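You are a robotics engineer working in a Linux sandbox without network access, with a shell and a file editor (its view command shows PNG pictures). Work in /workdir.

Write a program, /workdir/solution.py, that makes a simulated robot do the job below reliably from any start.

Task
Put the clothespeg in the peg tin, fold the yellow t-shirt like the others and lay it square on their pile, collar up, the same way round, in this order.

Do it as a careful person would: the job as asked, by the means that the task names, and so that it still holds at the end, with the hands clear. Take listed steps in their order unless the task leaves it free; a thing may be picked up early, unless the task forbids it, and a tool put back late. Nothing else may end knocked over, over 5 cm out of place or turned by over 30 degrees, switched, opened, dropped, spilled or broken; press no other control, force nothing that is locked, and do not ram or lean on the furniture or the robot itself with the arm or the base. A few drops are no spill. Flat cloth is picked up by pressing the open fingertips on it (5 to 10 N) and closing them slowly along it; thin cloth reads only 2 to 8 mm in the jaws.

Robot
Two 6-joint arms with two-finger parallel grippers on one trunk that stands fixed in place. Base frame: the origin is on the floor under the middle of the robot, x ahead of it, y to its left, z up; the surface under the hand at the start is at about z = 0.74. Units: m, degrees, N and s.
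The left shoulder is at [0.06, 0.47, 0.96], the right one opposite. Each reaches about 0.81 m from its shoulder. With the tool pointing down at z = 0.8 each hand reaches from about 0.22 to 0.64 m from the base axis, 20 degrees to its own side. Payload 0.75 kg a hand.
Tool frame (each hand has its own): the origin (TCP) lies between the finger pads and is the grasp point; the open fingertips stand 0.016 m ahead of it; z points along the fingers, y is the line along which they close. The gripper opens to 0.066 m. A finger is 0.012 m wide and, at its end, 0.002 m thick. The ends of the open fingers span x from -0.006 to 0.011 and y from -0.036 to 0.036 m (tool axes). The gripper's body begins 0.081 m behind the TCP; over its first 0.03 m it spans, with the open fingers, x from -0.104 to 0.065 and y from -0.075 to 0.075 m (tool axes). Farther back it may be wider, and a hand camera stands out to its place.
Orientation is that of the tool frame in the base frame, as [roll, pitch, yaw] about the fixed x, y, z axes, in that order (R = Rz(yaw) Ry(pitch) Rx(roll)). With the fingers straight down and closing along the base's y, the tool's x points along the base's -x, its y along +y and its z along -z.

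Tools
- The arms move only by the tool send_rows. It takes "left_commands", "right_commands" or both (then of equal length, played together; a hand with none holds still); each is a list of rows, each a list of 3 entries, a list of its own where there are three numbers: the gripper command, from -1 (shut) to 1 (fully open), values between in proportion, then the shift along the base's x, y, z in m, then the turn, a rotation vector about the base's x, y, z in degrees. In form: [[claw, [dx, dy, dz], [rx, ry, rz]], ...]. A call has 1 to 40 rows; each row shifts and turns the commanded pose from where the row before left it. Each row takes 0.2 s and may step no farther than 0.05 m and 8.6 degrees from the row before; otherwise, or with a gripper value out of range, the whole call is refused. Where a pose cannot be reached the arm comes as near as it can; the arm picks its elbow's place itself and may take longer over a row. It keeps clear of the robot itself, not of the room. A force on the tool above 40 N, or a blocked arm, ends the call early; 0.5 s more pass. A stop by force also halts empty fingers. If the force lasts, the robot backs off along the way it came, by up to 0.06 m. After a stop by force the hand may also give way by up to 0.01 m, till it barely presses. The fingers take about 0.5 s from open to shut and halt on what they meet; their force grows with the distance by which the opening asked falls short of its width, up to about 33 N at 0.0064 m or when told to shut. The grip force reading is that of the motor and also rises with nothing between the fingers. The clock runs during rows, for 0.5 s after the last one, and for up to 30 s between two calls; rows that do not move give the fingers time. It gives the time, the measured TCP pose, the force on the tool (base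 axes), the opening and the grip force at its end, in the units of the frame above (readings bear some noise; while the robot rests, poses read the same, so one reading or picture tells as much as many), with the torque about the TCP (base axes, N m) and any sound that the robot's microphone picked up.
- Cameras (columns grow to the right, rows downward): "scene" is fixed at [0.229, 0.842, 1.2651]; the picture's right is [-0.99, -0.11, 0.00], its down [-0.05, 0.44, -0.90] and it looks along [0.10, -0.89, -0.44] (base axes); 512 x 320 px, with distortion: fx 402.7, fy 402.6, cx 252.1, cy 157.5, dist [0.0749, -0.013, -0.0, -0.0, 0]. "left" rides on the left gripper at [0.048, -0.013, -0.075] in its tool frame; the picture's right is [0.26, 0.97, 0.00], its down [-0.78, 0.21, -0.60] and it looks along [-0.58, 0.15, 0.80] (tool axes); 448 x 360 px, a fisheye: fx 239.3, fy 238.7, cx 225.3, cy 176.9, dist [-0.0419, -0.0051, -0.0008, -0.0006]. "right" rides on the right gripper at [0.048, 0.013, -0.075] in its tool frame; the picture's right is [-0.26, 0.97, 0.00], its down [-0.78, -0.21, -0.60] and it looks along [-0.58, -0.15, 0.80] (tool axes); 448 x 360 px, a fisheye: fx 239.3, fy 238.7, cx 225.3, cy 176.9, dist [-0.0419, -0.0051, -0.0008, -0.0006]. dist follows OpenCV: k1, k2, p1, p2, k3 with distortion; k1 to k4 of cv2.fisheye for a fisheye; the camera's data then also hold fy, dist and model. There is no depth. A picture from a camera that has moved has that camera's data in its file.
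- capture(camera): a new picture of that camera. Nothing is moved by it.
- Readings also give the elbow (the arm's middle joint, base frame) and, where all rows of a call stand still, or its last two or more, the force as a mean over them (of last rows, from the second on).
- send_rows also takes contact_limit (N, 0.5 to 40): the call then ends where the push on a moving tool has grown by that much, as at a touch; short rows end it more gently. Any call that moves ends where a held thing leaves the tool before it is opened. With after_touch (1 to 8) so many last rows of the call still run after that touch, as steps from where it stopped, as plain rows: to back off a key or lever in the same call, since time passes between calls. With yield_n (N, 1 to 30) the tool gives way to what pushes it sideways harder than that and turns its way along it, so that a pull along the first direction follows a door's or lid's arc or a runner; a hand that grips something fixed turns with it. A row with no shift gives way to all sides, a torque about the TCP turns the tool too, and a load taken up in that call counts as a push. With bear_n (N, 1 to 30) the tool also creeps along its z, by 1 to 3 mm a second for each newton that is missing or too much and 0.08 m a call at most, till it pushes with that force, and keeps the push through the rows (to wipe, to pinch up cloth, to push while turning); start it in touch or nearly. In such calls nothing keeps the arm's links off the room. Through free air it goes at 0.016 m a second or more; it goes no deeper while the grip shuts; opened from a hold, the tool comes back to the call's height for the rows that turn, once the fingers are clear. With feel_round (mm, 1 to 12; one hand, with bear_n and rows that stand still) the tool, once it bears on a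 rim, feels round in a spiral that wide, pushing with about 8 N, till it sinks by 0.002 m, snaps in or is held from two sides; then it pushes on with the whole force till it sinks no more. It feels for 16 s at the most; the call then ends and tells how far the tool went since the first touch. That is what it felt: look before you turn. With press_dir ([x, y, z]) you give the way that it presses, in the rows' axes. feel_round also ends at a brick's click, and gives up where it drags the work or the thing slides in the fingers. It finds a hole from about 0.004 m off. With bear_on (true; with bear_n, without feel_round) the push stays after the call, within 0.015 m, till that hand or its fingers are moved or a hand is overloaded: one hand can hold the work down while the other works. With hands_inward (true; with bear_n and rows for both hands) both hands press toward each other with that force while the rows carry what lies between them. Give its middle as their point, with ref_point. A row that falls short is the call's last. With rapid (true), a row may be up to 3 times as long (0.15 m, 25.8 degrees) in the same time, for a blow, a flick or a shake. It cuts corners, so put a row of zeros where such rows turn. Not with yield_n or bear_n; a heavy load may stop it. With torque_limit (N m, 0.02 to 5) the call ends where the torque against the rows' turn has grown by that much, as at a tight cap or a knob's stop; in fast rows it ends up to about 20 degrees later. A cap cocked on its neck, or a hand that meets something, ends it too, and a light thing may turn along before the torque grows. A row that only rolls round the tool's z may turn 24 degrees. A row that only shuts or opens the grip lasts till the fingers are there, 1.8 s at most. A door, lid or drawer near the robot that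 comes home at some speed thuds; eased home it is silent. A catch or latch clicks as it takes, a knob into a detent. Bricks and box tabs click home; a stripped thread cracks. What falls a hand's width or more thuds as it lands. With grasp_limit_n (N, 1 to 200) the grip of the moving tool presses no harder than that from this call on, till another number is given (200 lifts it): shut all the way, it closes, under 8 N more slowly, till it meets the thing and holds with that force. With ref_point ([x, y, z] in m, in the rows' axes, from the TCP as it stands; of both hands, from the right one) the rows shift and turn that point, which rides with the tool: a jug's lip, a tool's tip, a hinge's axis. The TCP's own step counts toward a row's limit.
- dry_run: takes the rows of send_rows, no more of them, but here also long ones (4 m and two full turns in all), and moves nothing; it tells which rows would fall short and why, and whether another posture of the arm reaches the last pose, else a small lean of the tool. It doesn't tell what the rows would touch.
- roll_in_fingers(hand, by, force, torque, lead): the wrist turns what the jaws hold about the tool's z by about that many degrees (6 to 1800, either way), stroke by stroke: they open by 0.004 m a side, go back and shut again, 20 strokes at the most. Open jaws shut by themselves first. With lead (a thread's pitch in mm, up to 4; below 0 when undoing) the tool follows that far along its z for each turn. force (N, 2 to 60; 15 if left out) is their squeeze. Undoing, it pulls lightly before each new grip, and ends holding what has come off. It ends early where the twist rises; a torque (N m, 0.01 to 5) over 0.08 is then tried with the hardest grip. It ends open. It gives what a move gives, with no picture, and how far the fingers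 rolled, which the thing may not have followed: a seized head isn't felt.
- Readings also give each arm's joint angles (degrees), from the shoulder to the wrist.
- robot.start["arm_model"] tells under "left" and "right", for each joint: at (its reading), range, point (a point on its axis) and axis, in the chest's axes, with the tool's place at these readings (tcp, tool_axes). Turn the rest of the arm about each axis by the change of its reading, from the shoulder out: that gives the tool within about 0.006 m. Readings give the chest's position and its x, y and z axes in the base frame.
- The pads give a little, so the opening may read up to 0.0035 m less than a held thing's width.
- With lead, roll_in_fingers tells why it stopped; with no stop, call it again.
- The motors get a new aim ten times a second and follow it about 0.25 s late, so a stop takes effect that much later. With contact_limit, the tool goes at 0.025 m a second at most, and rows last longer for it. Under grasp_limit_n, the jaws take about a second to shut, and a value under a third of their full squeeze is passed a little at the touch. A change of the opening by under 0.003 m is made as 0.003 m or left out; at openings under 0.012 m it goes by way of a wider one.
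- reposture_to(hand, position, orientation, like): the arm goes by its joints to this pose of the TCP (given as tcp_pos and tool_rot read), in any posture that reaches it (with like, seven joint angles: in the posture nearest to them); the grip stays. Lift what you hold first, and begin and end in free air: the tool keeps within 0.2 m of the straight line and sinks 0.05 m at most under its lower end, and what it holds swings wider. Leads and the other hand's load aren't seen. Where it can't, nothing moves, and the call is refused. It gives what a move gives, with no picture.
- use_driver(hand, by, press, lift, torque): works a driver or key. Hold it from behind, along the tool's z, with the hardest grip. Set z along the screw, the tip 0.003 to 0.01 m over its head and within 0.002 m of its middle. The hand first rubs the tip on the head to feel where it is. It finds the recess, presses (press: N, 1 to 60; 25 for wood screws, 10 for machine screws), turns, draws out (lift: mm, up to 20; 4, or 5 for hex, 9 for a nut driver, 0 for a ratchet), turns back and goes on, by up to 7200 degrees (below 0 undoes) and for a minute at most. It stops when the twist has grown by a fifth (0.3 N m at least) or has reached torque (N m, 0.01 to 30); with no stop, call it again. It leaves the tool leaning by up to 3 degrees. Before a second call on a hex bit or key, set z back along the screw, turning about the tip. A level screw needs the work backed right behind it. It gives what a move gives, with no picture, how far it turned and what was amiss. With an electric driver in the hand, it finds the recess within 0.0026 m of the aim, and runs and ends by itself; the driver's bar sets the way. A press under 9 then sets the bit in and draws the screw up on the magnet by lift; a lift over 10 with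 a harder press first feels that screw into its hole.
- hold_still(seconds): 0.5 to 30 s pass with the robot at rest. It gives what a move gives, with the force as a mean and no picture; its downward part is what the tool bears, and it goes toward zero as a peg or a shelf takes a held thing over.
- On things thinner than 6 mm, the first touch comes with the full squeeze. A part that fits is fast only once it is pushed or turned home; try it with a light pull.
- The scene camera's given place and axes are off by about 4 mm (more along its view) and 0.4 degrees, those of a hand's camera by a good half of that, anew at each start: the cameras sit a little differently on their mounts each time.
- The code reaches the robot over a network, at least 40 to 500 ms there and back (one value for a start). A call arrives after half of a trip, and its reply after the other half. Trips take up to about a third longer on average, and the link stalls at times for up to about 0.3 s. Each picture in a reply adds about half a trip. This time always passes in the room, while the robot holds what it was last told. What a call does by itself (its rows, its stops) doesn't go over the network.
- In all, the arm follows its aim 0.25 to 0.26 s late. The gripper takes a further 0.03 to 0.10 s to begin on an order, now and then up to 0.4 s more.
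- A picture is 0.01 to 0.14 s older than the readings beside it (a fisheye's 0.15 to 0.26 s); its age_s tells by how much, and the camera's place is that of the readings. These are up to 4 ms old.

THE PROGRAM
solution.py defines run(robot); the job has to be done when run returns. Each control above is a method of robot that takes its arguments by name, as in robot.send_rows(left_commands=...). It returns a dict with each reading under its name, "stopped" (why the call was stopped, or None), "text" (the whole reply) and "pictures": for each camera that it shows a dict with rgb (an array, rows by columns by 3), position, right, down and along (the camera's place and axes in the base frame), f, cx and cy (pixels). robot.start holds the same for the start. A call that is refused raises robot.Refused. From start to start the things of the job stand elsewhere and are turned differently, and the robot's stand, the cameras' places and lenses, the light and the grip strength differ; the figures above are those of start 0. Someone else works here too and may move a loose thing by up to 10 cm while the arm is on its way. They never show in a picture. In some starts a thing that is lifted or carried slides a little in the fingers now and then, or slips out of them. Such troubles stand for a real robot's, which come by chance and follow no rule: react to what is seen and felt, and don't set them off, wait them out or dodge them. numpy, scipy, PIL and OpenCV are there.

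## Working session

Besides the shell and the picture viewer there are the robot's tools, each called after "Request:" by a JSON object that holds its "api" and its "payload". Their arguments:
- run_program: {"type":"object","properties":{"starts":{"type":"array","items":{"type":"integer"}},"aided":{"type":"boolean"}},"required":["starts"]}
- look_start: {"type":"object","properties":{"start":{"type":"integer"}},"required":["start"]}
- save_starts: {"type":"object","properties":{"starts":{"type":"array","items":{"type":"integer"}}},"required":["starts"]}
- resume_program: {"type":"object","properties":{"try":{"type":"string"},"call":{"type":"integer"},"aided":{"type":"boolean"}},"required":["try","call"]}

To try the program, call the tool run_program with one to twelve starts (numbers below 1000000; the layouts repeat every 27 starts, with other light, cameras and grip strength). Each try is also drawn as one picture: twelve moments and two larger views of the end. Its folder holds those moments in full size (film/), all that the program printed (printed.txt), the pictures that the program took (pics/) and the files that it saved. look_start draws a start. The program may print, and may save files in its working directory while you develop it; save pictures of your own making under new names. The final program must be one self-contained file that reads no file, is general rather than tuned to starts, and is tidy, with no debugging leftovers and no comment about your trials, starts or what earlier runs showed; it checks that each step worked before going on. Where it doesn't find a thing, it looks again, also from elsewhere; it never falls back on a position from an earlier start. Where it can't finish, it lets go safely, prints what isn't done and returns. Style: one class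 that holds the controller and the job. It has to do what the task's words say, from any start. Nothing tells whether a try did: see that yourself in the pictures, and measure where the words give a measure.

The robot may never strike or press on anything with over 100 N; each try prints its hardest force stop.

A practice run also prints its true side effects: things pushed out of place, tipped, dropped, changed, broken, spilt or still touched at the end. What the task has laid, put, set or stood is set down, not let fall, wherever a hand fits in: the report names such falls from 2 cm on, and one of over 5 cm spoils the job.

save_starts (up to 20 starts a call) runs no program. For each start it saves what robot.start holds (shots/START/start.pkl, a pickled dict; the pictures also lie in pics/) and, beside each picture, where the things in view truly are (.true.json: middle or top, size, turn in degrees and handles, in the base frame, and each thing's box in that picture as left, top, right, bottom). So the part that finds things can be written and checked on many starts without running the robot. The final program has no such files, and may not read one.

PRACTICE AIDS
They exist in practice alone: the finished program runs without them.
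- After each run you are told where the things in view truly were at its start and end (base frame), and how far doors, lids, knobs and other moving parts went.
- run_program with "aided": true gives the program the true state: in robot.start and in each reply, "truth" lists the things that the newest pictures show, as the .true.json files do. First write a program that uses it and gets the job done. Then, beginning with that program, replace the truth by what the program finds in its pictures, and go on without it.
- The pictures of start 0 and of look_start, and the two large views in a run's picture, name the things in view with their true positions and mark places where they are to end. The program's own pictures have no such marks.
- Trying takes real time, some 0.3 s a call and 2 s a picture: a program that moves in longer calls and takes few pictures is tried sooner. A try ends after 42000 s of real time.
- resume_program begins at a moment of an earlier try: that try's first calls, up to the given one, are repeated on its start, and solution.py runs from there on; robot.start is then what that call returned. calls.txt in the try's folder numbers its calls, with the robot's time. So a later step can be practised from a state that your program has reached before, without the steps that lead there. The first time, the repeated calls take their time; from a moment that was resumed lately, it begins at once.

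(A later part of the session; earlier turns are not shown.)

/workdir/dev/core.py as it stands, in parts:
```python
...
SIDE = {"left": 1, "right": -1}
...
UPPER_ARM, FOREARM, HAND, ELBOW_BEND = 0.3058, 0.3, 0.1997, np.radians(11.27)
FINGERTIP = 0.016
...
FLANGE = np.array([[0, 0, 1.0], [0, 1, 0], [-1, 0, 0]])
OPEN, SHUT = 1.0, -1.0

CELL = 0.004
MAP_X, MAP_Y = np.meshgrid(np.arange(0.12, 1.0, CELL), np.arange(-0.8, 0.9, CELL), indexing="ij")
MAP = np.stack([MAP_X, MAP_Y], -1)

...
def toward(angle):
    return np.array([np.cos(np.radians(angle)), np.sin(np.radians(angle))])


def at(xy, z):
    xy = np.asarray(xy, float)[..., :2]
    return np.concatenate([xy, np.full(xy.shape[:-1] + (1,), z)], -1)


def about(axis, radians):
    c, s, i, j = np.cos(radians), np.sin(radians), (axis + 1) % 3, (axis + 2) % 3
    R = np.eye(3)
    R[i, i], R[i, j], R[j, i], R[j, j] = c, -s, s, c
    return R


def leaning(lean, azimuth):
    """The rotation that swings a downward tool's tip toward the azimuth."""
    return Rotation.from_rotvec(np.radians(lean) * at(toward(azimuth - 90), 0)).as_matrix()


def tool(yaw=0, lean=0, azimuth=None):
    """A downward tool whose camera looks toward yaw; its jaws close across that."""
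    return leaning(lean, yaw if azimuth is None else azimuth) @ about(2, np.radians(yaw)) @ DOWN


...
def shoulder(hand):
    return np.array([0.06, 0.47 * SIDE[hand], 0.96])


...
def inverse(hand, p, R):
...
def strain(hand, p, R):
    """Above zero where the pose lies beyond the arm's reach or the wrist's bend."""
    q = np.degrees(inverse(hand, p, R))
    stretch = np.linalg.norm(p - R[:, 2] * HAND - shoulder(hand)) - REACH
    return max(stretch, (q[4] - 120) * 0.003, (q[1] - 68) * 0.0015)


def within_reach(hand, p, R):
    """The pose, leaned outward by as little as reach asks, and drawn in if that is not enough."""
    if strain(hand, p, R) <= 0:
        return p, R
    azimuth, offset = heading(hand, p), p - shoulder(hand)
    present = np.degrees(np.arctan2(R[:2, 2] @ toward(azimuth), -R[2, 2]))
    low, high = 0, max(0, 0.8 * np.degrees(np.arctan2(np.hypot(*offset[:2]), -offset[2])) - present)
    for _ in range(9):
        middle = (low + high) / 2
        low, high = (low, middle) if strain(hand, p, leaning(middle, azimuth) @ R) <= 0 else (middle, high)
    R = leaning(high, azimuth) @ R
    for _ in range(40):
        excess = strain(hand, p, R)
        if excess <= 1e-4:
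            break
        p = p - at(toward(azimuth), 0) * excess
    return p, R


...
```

View /workdir/dev/out/m.png

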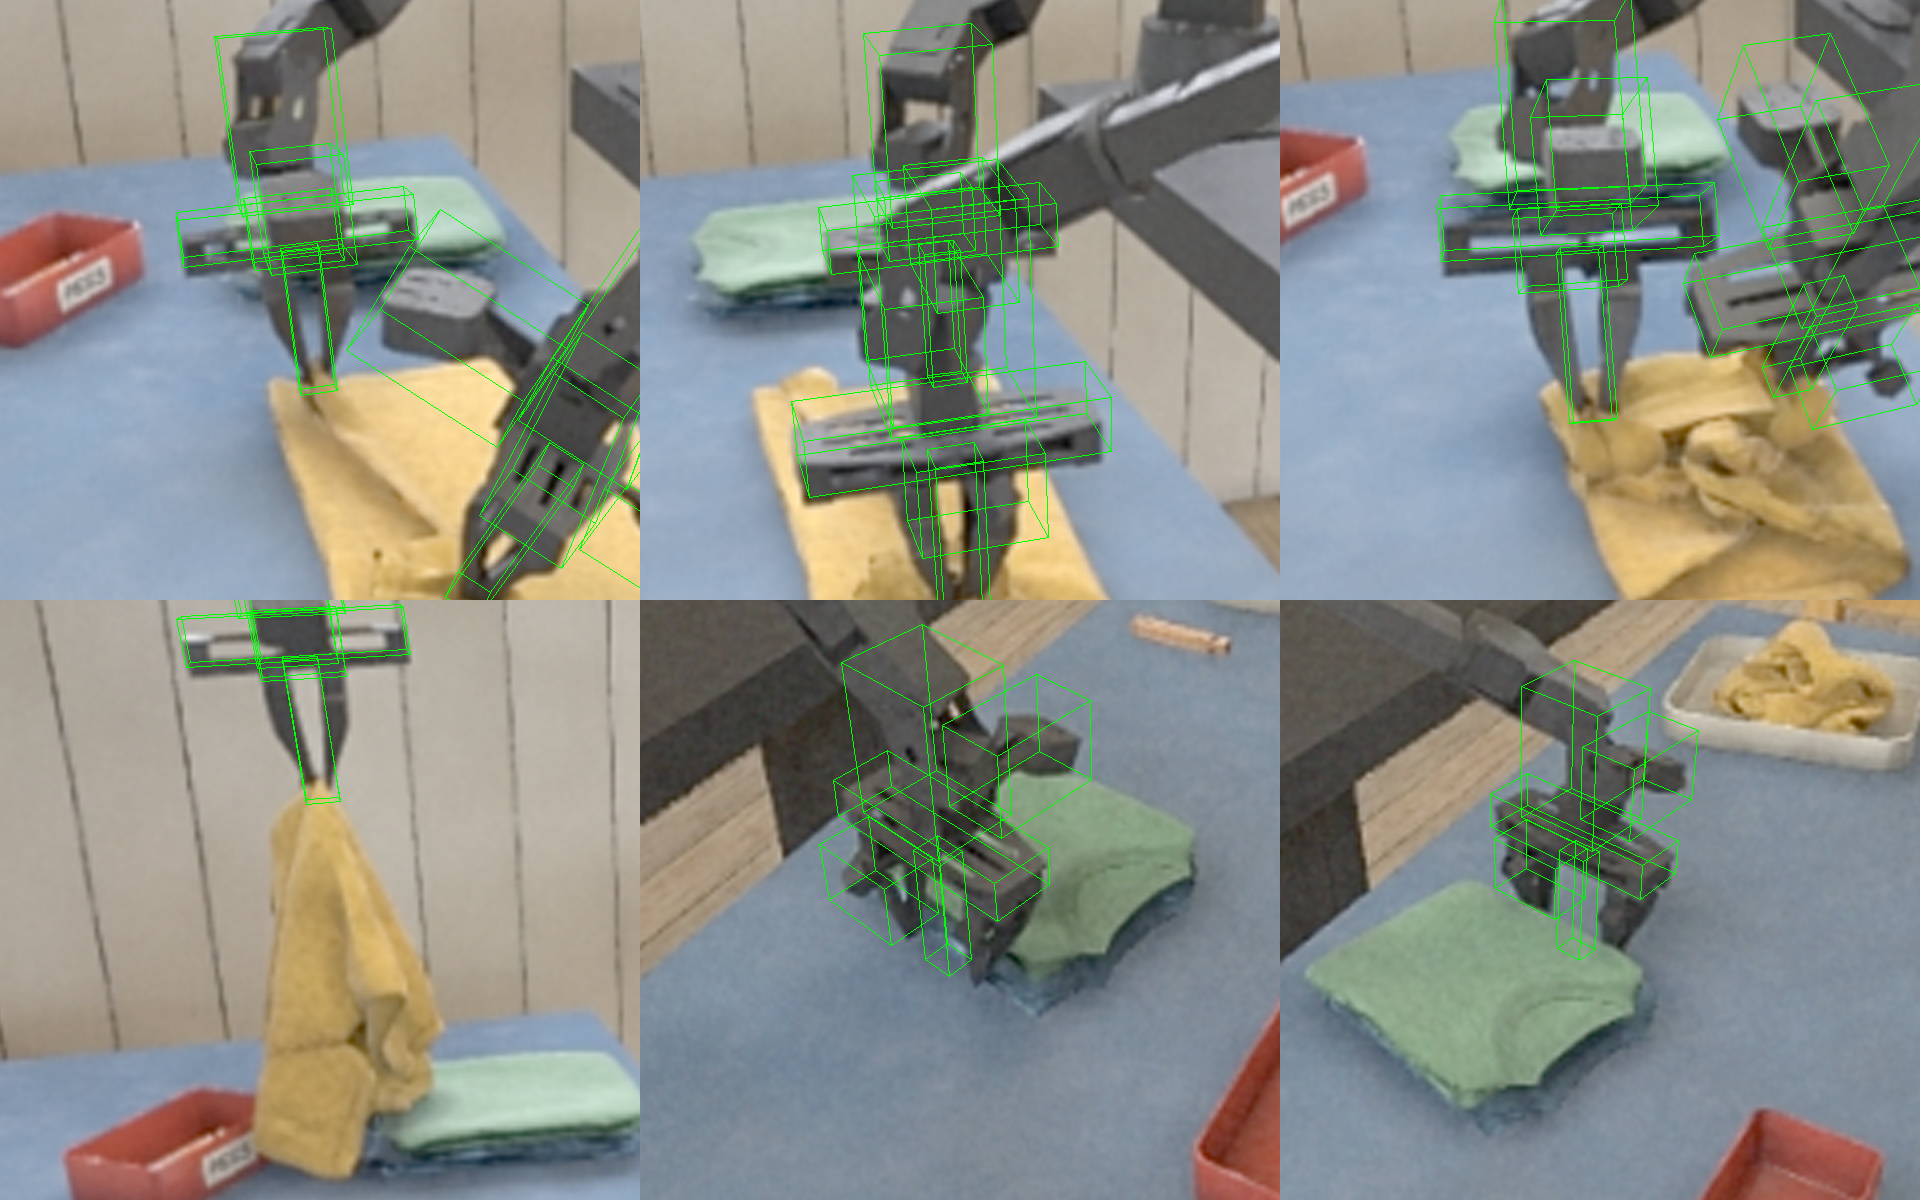

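```bash
cd /workdir; python3 - <<'E'
s=open('dev/core.py').read()
s=s.replace('''def within_reach(''','''def hull(hand, p, R):
    """Balls (x, y, z, radius) that cover a hand and its forearm."""
    q = inverse(hand, p, R)
    elbow = shoulder(hand) + (about(2, -SIDE[hand] * q[0]) @ about(1, q[1] + ELBOW_BEND))[:, 2] * UPPER_ARM
    forearm = np.linspace(p - R[:, 2] * HAND, elbow, 8)
    return np.r_[np.c_[HAND_BALLS[:, :3] @ R.T + p, HAND_BALLS[:, 3]], np.c_[forearm, np.full(8, 0.033)]]


def clearance(a, b):
    return np.min(np.linalg.norm(a[:, None, :3] - b[:, :3], axis=-1) - a[:, None, 3] - b[:, 3])


def within_reach(''',1)
s=s.replace('''OPEN, SHUT = 1.0, -1.0
''','''OPEN, SHUT = 1.0, -1.0
HAND_BALLS = np.array([[0, y, -0.096, 0.023] for y in np.linspace(-0.06, 0.06, 6)]
                      + [[0, 0, -0.13, 0.033], [0, 0, -0.165, 0.033], [-0.05, 0, -0.115, 0.022], [-0.082, 0, -0.118, 0.03],
                         [0.05, 0, -0.08, 0.022], [0, 0, -0.055, 0.03], [0, 0, -0.015, 0.02]])
''')
s=s.replace("low, high = 0, max(0, 0.8 * np.degrees(np.arctan2(np.hypot(*offset[:2]), -offset[2])) - present)","low, high = 0, max(0, np.degrees(np.arctan2(np.hypot(*offset[:2]), -offset[2])) - 26 - present)")
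s=s.replace("(q[1] - 68) * 0.0015","(q[1] - 67) * 0.0015")
open('dev/core.py','w').write(s)
E
cat > dev/t.py <<'E'
import sys; sys.path.insert(0,'/workdir/dev')
from core import *
from scipy.optimize import minimize
def pose(tip,yaw,a):  # a: twist, lean along yaw, lean across
    R=leaning(a[2],yaw+90)@tool(yaw+a[0],a[1],yaw); return np.array(tip)-R[:,2]*FINGERTIP,R
def solve(name,L,R,yaw,pinch,x0=None):
    def info(x):
        P={'left':pose(L,yaw[0],x[:3]),'right':pose(R,yaw[1],x[3:])}
        return [strain(h,*P[h]) for h in P],[np.degrees(inverse(h,*P[h])) for h in P],clearance(*[hull(h,*P[h]) for h in P]),P
    def cost(x):
        st,q,c,P=info(x); pen=lambda v: np.sum(np.maximum(v,0)**2)
        tilt=np.array([np.degrees(np.arcsin(P[h][1][2,1]*np.sign(P[h][1][1,1]))) for h in P])
        return (x[[0,3]]**2).sum()*2+(x[[1,4]]**2).sum()*0.5+(x[[2,5]]**2).sum()*0.1+pen((np.array(st)+0.008)*1e4)+pen((0.02-c)*1e4)+pen((25-np.array(q)[:,4])*10)+pen((abs(np.array(q)[:,5])-160)*10)+(pen(-tilt*4)+pen((tilt-12)*4) if pinch else 0)
    rng=np.random.default_rng(0); r=min((minimize(cost,rng.normal(0,15,6),method='Powell') for _ in range(4)),key=lambda r:r.fun)
    st,q,c,P=info(r.x); print(name,r.x.round(),'cost %.0f'%r.fun,np.round(st,3),'clear %.3f'%c,[a[3:].round().tolist() for a in q])
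for xc in(0.41,0.44):
  for y0 in(0,0.03): solve(f'pinch {xc} {y0}',(xc+0.065,y0,0.74),(xc-0.065,y0,0.745),(0,0),True)
solve('hang',(0.475,0.05,1.01),(0.345,0.05,1.01),(0,0),False)
for a,c in((30,(0.45,0.0)),(60,(0.5,-0.07)),(90,(0.535,-0.14))):
    d=toward(a)*0.065; solve(f'turn {a}',at(c+d,1.01),at(c-d,1.01),(a,a),False)
for x,z in((0.46,0.94),(0.38,0.87),(0.315,0.80)): solve(f'lay {x}',(x,-0.075,z),(x,-0.205,z),(90,90),False)
for x,z in((0.535,1.01),(0.315,0.80)): solve(f'lay mirrored left {x}',(x,-0.075,z),(x,-0.205,z),(-90,90),False)
solve('pinch mirrored left',(0.475,0,0.74),(0.345,0,0.745),(-180,0),True)
E
python3 dev/t.py
```

```text
pinch 0.41 0 [-4. 14. -6. -5. 18. 13.] cost 1004 [-0.008 -0.036] clear 0.020 [[-8.0, 57.0, 51.0], [-19.0, 31.0, 84.0]]
pinch 0.41 0.03 [-2.  9. -2. -1. 19. 12.] cost 304 [-0.008 -0.029] clear 0.020 [[-6.0, 64.0, 49.0], [-21.0, 37.0, 83.0]]
pinch 0.44 0 [-15.  28.  -9.  -5.  35.  10.] cost 1610 [-0.011 -0.031] clear 0.020 [[-24.0, 42.0, 55.0], [-54.0, 36.0, 117.0]]
pinch 0.44 0.03 [-5. 16. -4. -0. 27. 12.] cost 661 [-0.008 -0.027] clear 0.020 [[-11.0, 57.0, 49.0], [-34.0, 36.0, 93.0]]
hang [  0.  -1. -25.  -0.   6.  17.] cost 108 [-0.008 -0.008] clear 0.020 [[20.0, 85.0, 39.0], [3.0, 83.0, 61.0]]
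turn 30 [  0.  -2. -27.   0.   8.  -0.] cost 106 [-0.008 -0.008] clear 0.020 [[11.0, 75.0, 70.0], [-3.0, 95.0, 23.0]]
turn 60 [  0.  -4. -39.  -0.   4.   1.] cost 167 [-0.009 -0.01 ] clear 0.020 [[-8.0, 59.0, 108.0], [3.0, 98.0, -20.0]]
turn 90 [  0. -18. -59.  -0.   0.  -6.] cost 509 [-0.008 -0.008] clear 0.045 [[-47.0, 47.0, 158.0], [-3.0, 96.0, -60.0]]
lay 0.46 [ -0. -12. -38.   0.  -0.   0.] cost 220 [-0.008 -0.062] clear 0.022 [[-29.0, 61.0, 155.0], [-0.0, 81.0, -56.0]]
lay 0.38 [  0.  -6. -22.  -0.   5.   6.] cost 82 [-0.01  -0.072] clear 0.020 [[-18.0, 71.0, 158.0], [8.0, 64.0, -57.0]]
lay 0.315 [  1.  -8.   6.   1.   4. -22.] cost 93 [-0.008 -0.081] clear 0.020 [[9.0, 76.0, 151.0], [-38.0, 26.0, -3.0]]
lay mirrored left 0.535 [-0. 18. 59.  0.  0. -6.] cost 509 [-0.008 -0.008] clear 0.046 [[-47.0, 47.0, -22.0], [-3.0, 96.0, -60.0]]
lay mirrored left 0.315 [  0.  10. -10.   1.   2. -22.] cost 116 [-0.008 -0.08 ] clear 0.020 [[14.0, 76.0, -32.0], [-37.0, 29.0, -4.0]]
pinch mirrored left [-12. -14.   7.   1.  27.  13.] cost 994 [-0.008 -0.036] clear 0.020 [[-8.0, 57.0, -137.0], [-41.0, 30.0, 101.0]]
```

```bash
cd /workdir; ls; ls runs dev; wc -l dev/*.py solution.py
```

```text
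dev
pics
runs
shots
solution.py
start0
dev:
__pycache__
core.py
devjob.py
exp.py
lib.py
montage.py
orth.py
out
reg.py
see.py
sheet.py
stiff.py
t.py
view.py

runs:
002_start1
004_start0
005_start2
005_start21
005_start8
006_start0
006_start1
006_start12
006_start2
006_start21
006_start7
007_start22
007_start24
007_start4
008_start19
008_start21
008_start7
009_start19
010_start21
011_start1
011_start10
011_start12
  365 dev/core.py
  113 dev/devjob.py
   50 dev/exp.py
  177 dev/lib.py
   13 dev/montage.py
   19 dev/orth.py
   72 dev/reg.py
   89 dev/see.py
    9 dev/sheet.py
   28 dev/stiff.py
   23 dev/t.py
   37 dev/view.py
   31 solution.py
 1026 total
```

```bash
cd /workdir; cat dev/core.py
```

```text
from types import SimpleNamespace

import cv2
import numpy as np
from scipy import ndimage
from scipy.optimize import least_squares
from scipy.spatial.transform import Rotation

TABLE = 0.74
SIDE = {"left": 1, "right": -1}
OTHER = {"left": "right", "right": "left"}
UPPER_ARM, FOREARM, HAND, ELBOW_BEND = 0.3058, 0.3, 0.1997, np.radians(11.27)
FINGERTIP = 0.016
REACH = 0.594
DOWN = np.diag([-1.0, 1.0, -1.0])
FLANGE = np.array([[0, 0, 1.0], [0, 1, 0], [-1, 0, 0]])
OPEN, SHUT = 1.0, -1.0
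HAND_BALLS = np.array([[0, y, -0.096, 0.023] for y in np.linspace(-0.06, 0.06, 6)]
                      + [[0, 0, -0.13, 0.033], [0, 0, -0.165, 0.033], [-0.05, 0, -0.115, 0.022], [-0.082, 0, -0.118, 0.03],
                         [0.05, 0, -0.08, 0.022], [0, 0, -0.055, 0.03], [0, 0, -0.015, 0.02]])

CELL = 0.004
MAP_X, MAP_Y = np.meshgrid(np.arange(0.12, 1.0, CELL), np.arange(-0.8, 0.9, CELL), indexing="ij")
MAP = np.stack([MAP_X, MAP_Y], -1)


# ---------------------------------------------------------------- geometry

def wrap(angle, period=360):
    return (angle + period / 2) % period - period / 2


def unit(v):
    return np.asarray(v, float) / (np.linalg.norm(v) + 1e-12)


def bearing(v):
    return np.degrees(np.arctan2(v[1], v[0]))


def toward(angle):
    return np.array([np.cos(np.radians(angle)), np.sin(np.radians(angle))])


def at(xy, z):
    xy = np.asarray(xy, float)[..., :2]
    return np.concatenate([xy, np.full(xy.shape[:-1] + (1,), z)], -1)


def about(axis, radians):
    c, s, i, j = np.cos(radians), np.sin(radians), (axis + 1) % 3, (axis + 2) % 3
    R = np.eye(3)
    R[i, i], R[i, j], R[j, i], R[j, j] = c, -s, s, c
    return R


def leaning(lean, azimuth):
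    """The rotation that swings a downward tool's tip toward the azimuth."""
    return Rotation.from_rotvec(np.radians(lean) * at(toward(azimuth - 90), 0)).as_matrix()


def tool(yaw=0, lean=0, azimuth=None):
    """A downward tool whose camera looks toward yaw; its jaws close across that."""
    return leaning(lean, yaw if azimuth is None else azimuth) @ about(2, np.radians(yaw)) @ DOWN


# ---------------------------------------------------------------- the arms

def shoulder(hand):
    return np.array([0.06, 0.47 * SIDE[hand], 0.96])


def heading(hand, p):
    return bearing(np.asarray(p)[:2] - shoulder(hand)[:2])


def forward(hand, q):
    s = SIDE[hand]
    waist = about(2, -s * q[0])
    fore = waist @ about(1, q[1] + q[2] - np.pi / 2)
    wrist = fore @ about(0, -s * q[3]) @ about(1, q[4]) @ about(0, -s * q[5])
    elbow = shoulder(hand) + (waist @ about(1, q[1] + ELBOW_BEND))[:, 2] * UPPER_ARM
    return elbow + fore[:, 0] * FOREARM + wrist[:, 0] * HAND, wrist @ FLANGE


def inverse(hand, p, R):
    s = SIDE[hand]
    w = p - R[:, 2] * HAND - shoulder(hand)
    d = np.linalg.norm(w)
    waist = np.arctan2(w[1], w[0])
    rise = np.arccos(np.clip((UPPER_ARM**2 + d * d - FOREARM**2) / (2 * UPPER_ARM * d), -1, 1))
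    inner = np.arccos(np.clip((UPPER_ARM**2 + FOREARM**2 - d * d) / (2 * UPPER_ARM * FOREARM), -1, 1))
    q1 = np.arctan2(np.hypot(w[0], w[1]), w[2]) - rise - ELBOW_BEND
    q2 = np.pi - inner + ELBOW_BEND
    M = (about(2, waist) @ about(1, q1 + q2 - np.pi / 2)).T @ R @ FLANGE.T
    return np.array([-s * waist, q1, q2, -s * np.arctan2(M[1, 0], -M[2, 0]),
                     np.arccos(np.clip(M[0, 0], -1, 1)), -s * np.arctan2(M[0, 1], M[0, 2])])


def strain(hand, p, R):
    """Above zero where the pose lies beyond the arm's reach or the wrist's bend."""
    q = np.degrees(inverse(hand, p, R))
    stretch = np.linalg.norm(p - R[:, 2] * HAND - shoulder(hand)) - REACH
    return max(stretch, (q[4] - 120) * 0.003, (q[1] - 67) * 0.0015)


def hull(hand, p, R):
    """Balls (x, y, z, radius) that cover a hand and its forearm."""
    q = inverse(hand, p, R)
    elbow = shoulder(hand) + (about(2, -SIDE[hand] * q[0]) @ about(1, q[1] + ELBOW_BEND))[:, 2] * UPPER_ARM
    forearm = np.linspace(p - R[:, 2] * HAND, elbow, 8)
    return np.r_[np.c_[HAND_BALLS[:, :3] @ R.T + p, HAND_BALLS[:, 3]], np.c_[forearm, np.full(8, 0.033)]]


def clearance(a, b):
    return np.min(np.linalg.norm(a[:, None, :3] - b[:, :3], axis=-1) - a[:, None, 3] - b[:, 3])


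def within_reach(hand, p, R):
    """The pose, leaned outward by as little as reach asks, and drawn in if that is not enough."""
    if strain(hand, p, R) <= 0:
        return p, R
    azimuth, offset = heading(hand, p), p - shoulder(hand)
    present = np.degrees(np.arctan2(R[:2, 2] @ toward(azimuth), -R[2, 2]))
    low, high = 0, max(0, np.degrees(np.arctan2(np.hypot(*offset[:2]), -offset[2])) - 26 - present)
    for _ in range(9):
        middle = (low + high) / 2
        low, high = (low, middle) if strain(hand, p, leaning(middle, azimuth) @ R) <= 0 else (middle, high)
    R = leaning(high, azimuth) @ R
    for _ in range(40):
        excess = strain(hand, p, R)
        if excess <= 1e-4:
            break
        p = p - at(toward(azimuth), 0) * excess
    return p, R


# ---------------------------------------------------------------- pictures

def picture(data):
    u, _, v = np.linalg.svd(np.array([data["right"], data["down"], data["along"]], float).T)
    return SimpleNamespace(
        rgb=np.asarray(data["rgb"]), position=np.array(data["position"], float), R=u @ v,
        focal=np.array([data["f"], data.get("fy", data["f"])]), centre=np.array([data["cx"], data["cy"]]),
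        dist=np.array(data.get("dist", np.zeros(5)), float), fisheye=data.get("model") == "fisheye")


def distortion(pic, t):
    k, t2 = pic.dist, np.minimum(t * t, 2.2)
    if pic.fisheye:
        return 1 + t2 * (k[0] + t2 * (k[1] + t2 * (k[2] + t2 * k[3])))
    return 1 + t2 * (k[0] + t2 * (k[1] + t2 * k[4]))


def project(pic, points):
    c = (points - pic.position) @ pic.R
    r = np.hypot(c[..., 0], c[..., 1]) + 1e-12
    t = np.arctan2(r, c[..., 2]) if pic.fisheye else r / np.maximum(c[..., 2], 1e-3)
    return c[..., :2] * (t * distortion(pic, t) / r)[..., None] * pic.focal + pic.centre


def rays(pic, pixels):
    xy = (pixels - pic.centre) / pic.focal
    d = np.hypot(xy[..., 0], xy[..., 1]) + 1e-12
    t = d
    for _ in range(10):
        t = d / distortion(pic, t)
    t = t if pic.fisheye else np.arctan(t)
    return np.concatenate([xy * (np.sin(t) / d)[..., None], np.cos(t)[..., None]], -1) @ pic.R.T


def on_level(origin, directions, z):
    return (origin + directions * (z - origin[2]) / np.minimum(directions[..., 2:], -1e-6))[..., :2]


def rectify(pic, image, z, grid=MAP):
    """The image as seen from straight above, for what lies at height z."""
    uv = project(pic, at(grid, z)).astype(np.float32)
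    return cv2.remap(np.asarray(image, np.float32), uv[..., 0], uv[..., 1], cv2.INTER_LINEAR)


def table_pixels(pic):
    rgb = cv2.GaussianBlur(pic.rgb.astype(np.float32), (0, 0), 1.2)
    light = rgb.sum(2) + 1
    blue = (rgb[..., 2] - rgb[..., 0]) / light
    sure = (blue > 0.06) & (light > 150)
    if not sure.any():
        return sure
    return (blue > 0.55 * np.median(blue[sure])) & (light > 0.55 * np.median(light[sure]))


def table_grain(pic):
    """The table top's mottling on the map, and where it is seen."""
    sight = at(MAP, TABLE) - pic.position
    sight /= np.linalg.norm(sight, axis=-1, keepdims=True)
    seen = rectify(pic, ndimage.binary_erosion(table_pixels(pic), iterations=3), TABLE) > 0.99
    seen = (seen & (sight @ pic.R[:, 2] > 0.45) & (sight[..., 2] < -0.33)).astype(np.float32)
    grey = np.log(cv2.GaussianBlur(pic.rgb.astype(np.float32), (0, 0), 0.8) @ np.float32([0.45, 0.4, 0.15]) + 5)
    grey = rectify(pic, grey, TABLE) * seen
    fine, coarse = (cv2.GaussianBlur(grey, (0, 0), s) / (cv2.GaussianBlur(seen, (0, 0), s) + 1e-4) for s in (0.9, 3))
    grain = (fine - coarse) * seen
    spread = 1.48 * np.median(abs(grain[seen > 0])) + 1e-6 if seen.any() else 1
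    return np.clip(grain / spread, -2.5, 2.5).astype(np.float32), seen


def match_grain(first, second, search, half=14, stride=12):
    """Pairs of map points at which two pictures show the same patch of the table."""
    (a, seen_a), (b, seen_b) = first, second
    size, pad = 2 * half + 1, half + search
    usable = (cv2.blur(seen_a, (size, size)) > 0.6) & (cv2.blur(seen_b, (size, size)) > 0.4)
    a, b, pairs = np.pad(a, half), np.pad(b, pad), []
    for i, j in np.argwhere(usable[::stride, ::stride]) * stride:
        score = cv2.matchTemplate(b[i:i + 2 * pad + 1, j:j + 2 * pad + 1], a[i:i + size, j:j + size], cv2.TM_CCORR)
        _, best, _, (v, u) = cv2.minMaxLoc(score)
        if not (0 < u < 2 * search and 0 < v < 2 * search) or best < 0.2 * size**2:
            continue
        before, after = score[[u - 1, u], [v, v - 1]], score[[u + 1, u], [v, v + 1]]
        shift = np.array([u, v]) - search + 0.5 * (before - after) / (before + after - 2 * best - 1e-6)
        score[max(0, u - 3):u + 4, max(0, v - 3):v + 4] = 0
        if score.max() < 0.72 * best:
            pairs.append([MAP[i, j], MAP[i, j] + shift * CELL])
    return np.reshape(pairs, (-1, 2, 2))


class Base:
    def __init__(self, robot):
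        self.robot, self.state = robot, robot.start
        self.error = {"left": np.zeros(12), "right": np.zeros(12), "scene": np.zeros(6)}
        self.mount, self.command, self.aim = {}, {}, {}
        for hand in SIDE:
            p, R = forward(hand, self.joints(hand))
            pic = picture(robot.start["pictures"][hand] if hand in robot.start.get("pictures", {})
                          else robot.capture(camera=hand)["pictures"][hand])
            self.mount[hand] = (R.T @ (pic.position - p), R.T @ pic.R)
            self.aim[hand] = SimpleNamespace(grip=OPEN)
            self.resync(hand)

    # ------------------------------------------------------------ moving

    def joints(self, hand):
        return np.radians(np.delete(self.state[hand + "_joint angles"], 2))

    def pose(self, hand):
        """Where the tool truly is."""
        return forward(hand, self.joints(hand) + self.error[hand][:6])

    def width(self, hand):
        return self.state[hand + "_gripper_width"]

    def resync(self, hand):
        self.command[hand] = forward(hand, self.joints(hand))
        self.aim[hand].p, self.aim[hand].R = self.pose(hand)

    def leg_rows(self, hands, leg):
        """Rows for one straight leg, spaced evenly within the limits of a row."""
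        shares, paths, grips = np.linspace(0, 1, 25), {}, {}
        for hand in hands:
            aim, goal = self.aim[hand], leg.get(hand, {})
            p, R, grip = np.asarray(goal.get("p", aim.p), float), goal.get("R", aim.R), goal.get("grip", aim.grip)
            roll = [inverse(hand, *within_reach(hand, *pose))[5] for pose in ((aim.p, aim.R), (p, R))]
            spin = -SIDE[hand] * (roll[1] - roll[0]) if abs(roll[1] - roll[0]) > 1.5 else 0
            turn = Rotation.from_matrix(R @ about(2, -spin) @ aim.R.T).as_rotvec()
            paths[hand] = (aim.p, p - aim.p, aim.R, turn, spin)
            grips[hand] = (aim.grip if leg.get("gently") else grip, grip)
            aim.p, aim.R, aim.grip = p, R, grip

        def commanded(hand, share):
            p, shift, R, turn, spin = paths[hand]
            R = Rotation.from_rotvec(turn * share).as_matrix() @ R @ about(2, spin * share)
            return forward(hand, inverse(hand, *within_reach(hand, p + shift * share, R)) - self.error[hand][:6])

        def steps(hand, shares):
            poses = [self.command[hand]] + [commanded(hand, share) for share in shares[1:]]
            turns = Rotation.from_matrix([b[1] @ a[1].T for a, b in zip(poses, poses[1:])]).as_rotvec(degrees=True)
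            return np.diff([p for p, _ in poses], axis=0), turns, poses[-1]

        def load(shifts, turns, _):
            return np.maximum(np.linalg.norm(shifts, axis=1) / leg.get("step", 0.047), np.linalg.norm(turns, axis=1) / 8.2)

        effort = np.r_[0, np.cumsum(np.max([load(*steps(hand, shares)) for hand in hands], axis=0) + 1e-6)]
        count = max(leg.get("rows", 1), int(np.ceil(effort[-1] - 0.01)))
        spaced = np.interp(np.linspace(0, effort[-1], count + 1), effort, shares)
        moves = {hand: steps(hand, spaced) for hand in hands}
        rows = {hand: [] for hand in hands}
        for i in range(count):
            parts = max(int(max(np.linalg.norm(m[0][i]) / (leg.get("step", 0.047) + 0.0029),
                                np.linalg.norm(m[1][i]) / 8.55)) + 1 for m in moves.values())
            for hand, (shifts, turns, _) in moves.items():
                grip = np.interp(i + 1, [0, count], grips[hand])
                rows[hand] += [[float(grip), (shifts[i] / parts).tolist(), (turns[i] / parts).tolist()]] * parts
        for hand in hands:
            self.command[hand] = moves[hand][2]
        return rows

    def move(self, *legs, **options):
        """Play legs of the form {hand: {p, R, grip}, step, rows, gently}; tell whether all of it ran."""
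        hands = [hand for hand in SIDE if any(hand in leg for leg in legs)]
        parts = [self.leg_rows(hands, leg) for leg in legs]
        rows = {hand: [row for part in parts for row in part[hand]] for hand in hands}
        for first in range(0, len(rows[hands[0]]), 40):
            self.state = self.robot.send_rows(**{h + "_commands": rows[h][first:first + 40] for h in hands}, **options)
            if self.state["stopped"] or "out of reach" in self.state["text"]:
                for hand in hands:
                    self.resync(hand)
                return False
        return True

    # ------------------------------------------------------------ seeing

    def place_camera(self, pic, error=None):
        """Set a picture's true viewpoint from its read one and the camera's errors."""
        e = self.error[pic.name] if error is None else error
        slip = Rotation.from_rotvec(e[-3:]).as_matrix()
        if pic.name == "scene":
            pic.position, pic.R = pic.read[0] + e[:3], pic.read[1] @ slip
        else:
            p, R = forward(pic.name, pic.read + e[:6])
            offset, axes = self.mount[pic.name]
            pic.position, pic.R = p + R @ (offset + e[6:9]), R @ axes @ slip
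        return pic

    def adopt(self, name, data):
        pic = picture(data)
        pic.name, pic.read = name, (pic.position, pic.R)
        if name != "scene":
            offset, axes = self.mount[name]
            R = pic.R @ axes.T
            pic.read = inverse(name, pic.position - R @ offset, R)
        return self.place_camera(pic)

    def shoot(self, name):
        return self.adopt(name, self.robot.capture(camera=name)["pictures"][name])

    def calibrate(self, pics):
        """Find the joints' and cameras' errors that make all pictures agree on the table's mottling."""
        arm = np.r_[np.radians([1.5, 0.7, 0.7, 4, 1.5, 3]), [0.0025] * 3, np.radians([0.2] * 3)]
        spread = np.r_[arm, arm, [0.005] * 3, np.radians([0.4] * 3)]
        parts = {"left": slice(0, 12), "right": slice(12, 24), "scene": slice(24, 30)}
        scaled = np.concatenate([self.error[name] for name in parts]) / spread
        agreeing = 0
        for search, tolerances in ((24, (0.03, 0.01, 0.004)), (8, (0.004,)), (4, (0.003,))):
            grains, owners, sights = [table_grain(pic) for pic in pics], [], []
            for i in range(len(pics)):
                for j in range(i):
                    for pair in match_grain(grains[i], grains[j], search):
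                        owners.append((i, j))
                        sights.append([(at(xy, TABLE) - pics[k].position) @ pics[k].R for xy, k in zip(pair, (i, j))])
            if len(owners) < 30:
                return False
            owners, sights = np.array(owners), np.array(sights)

            def gaps(x):
                for pic in pics:
                    self.place_camera(pic, (x * spread)[parts[pic.name]])
                origins = np.array([pic.position for pic in pics])[owners]
                lines = np.einsum("nkij,nkj->nki", np.array([pic.R for pic in pics])[owners], sights)
                points = origins + lines * (TABLE - origins[..., 2:]) / lines[..., 2:]
                return (points[:, 0] - points[:, 1])[:, :2]

            for tolerance in np.repeat(tolerances, 2):
                weight = 1 / np.sqrt(tolerance**2 + np.sum(gaps(scaled)**2, 1))[:, None] / np.sqrt(1 + len(owners) / 200)
                scaled = least_squares(lambda x: np.r_[(gaps(x) * weight).ravel(), x], scaled, max_nfev=4).x
            agreeing = np.mean(np.linalg.norm(gaps(scaled), axis=1) < 0.005)
        self.error = {name: (scaled * spread)[part] for name, part in parts.items()}
        return agreeing > 0.6
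```

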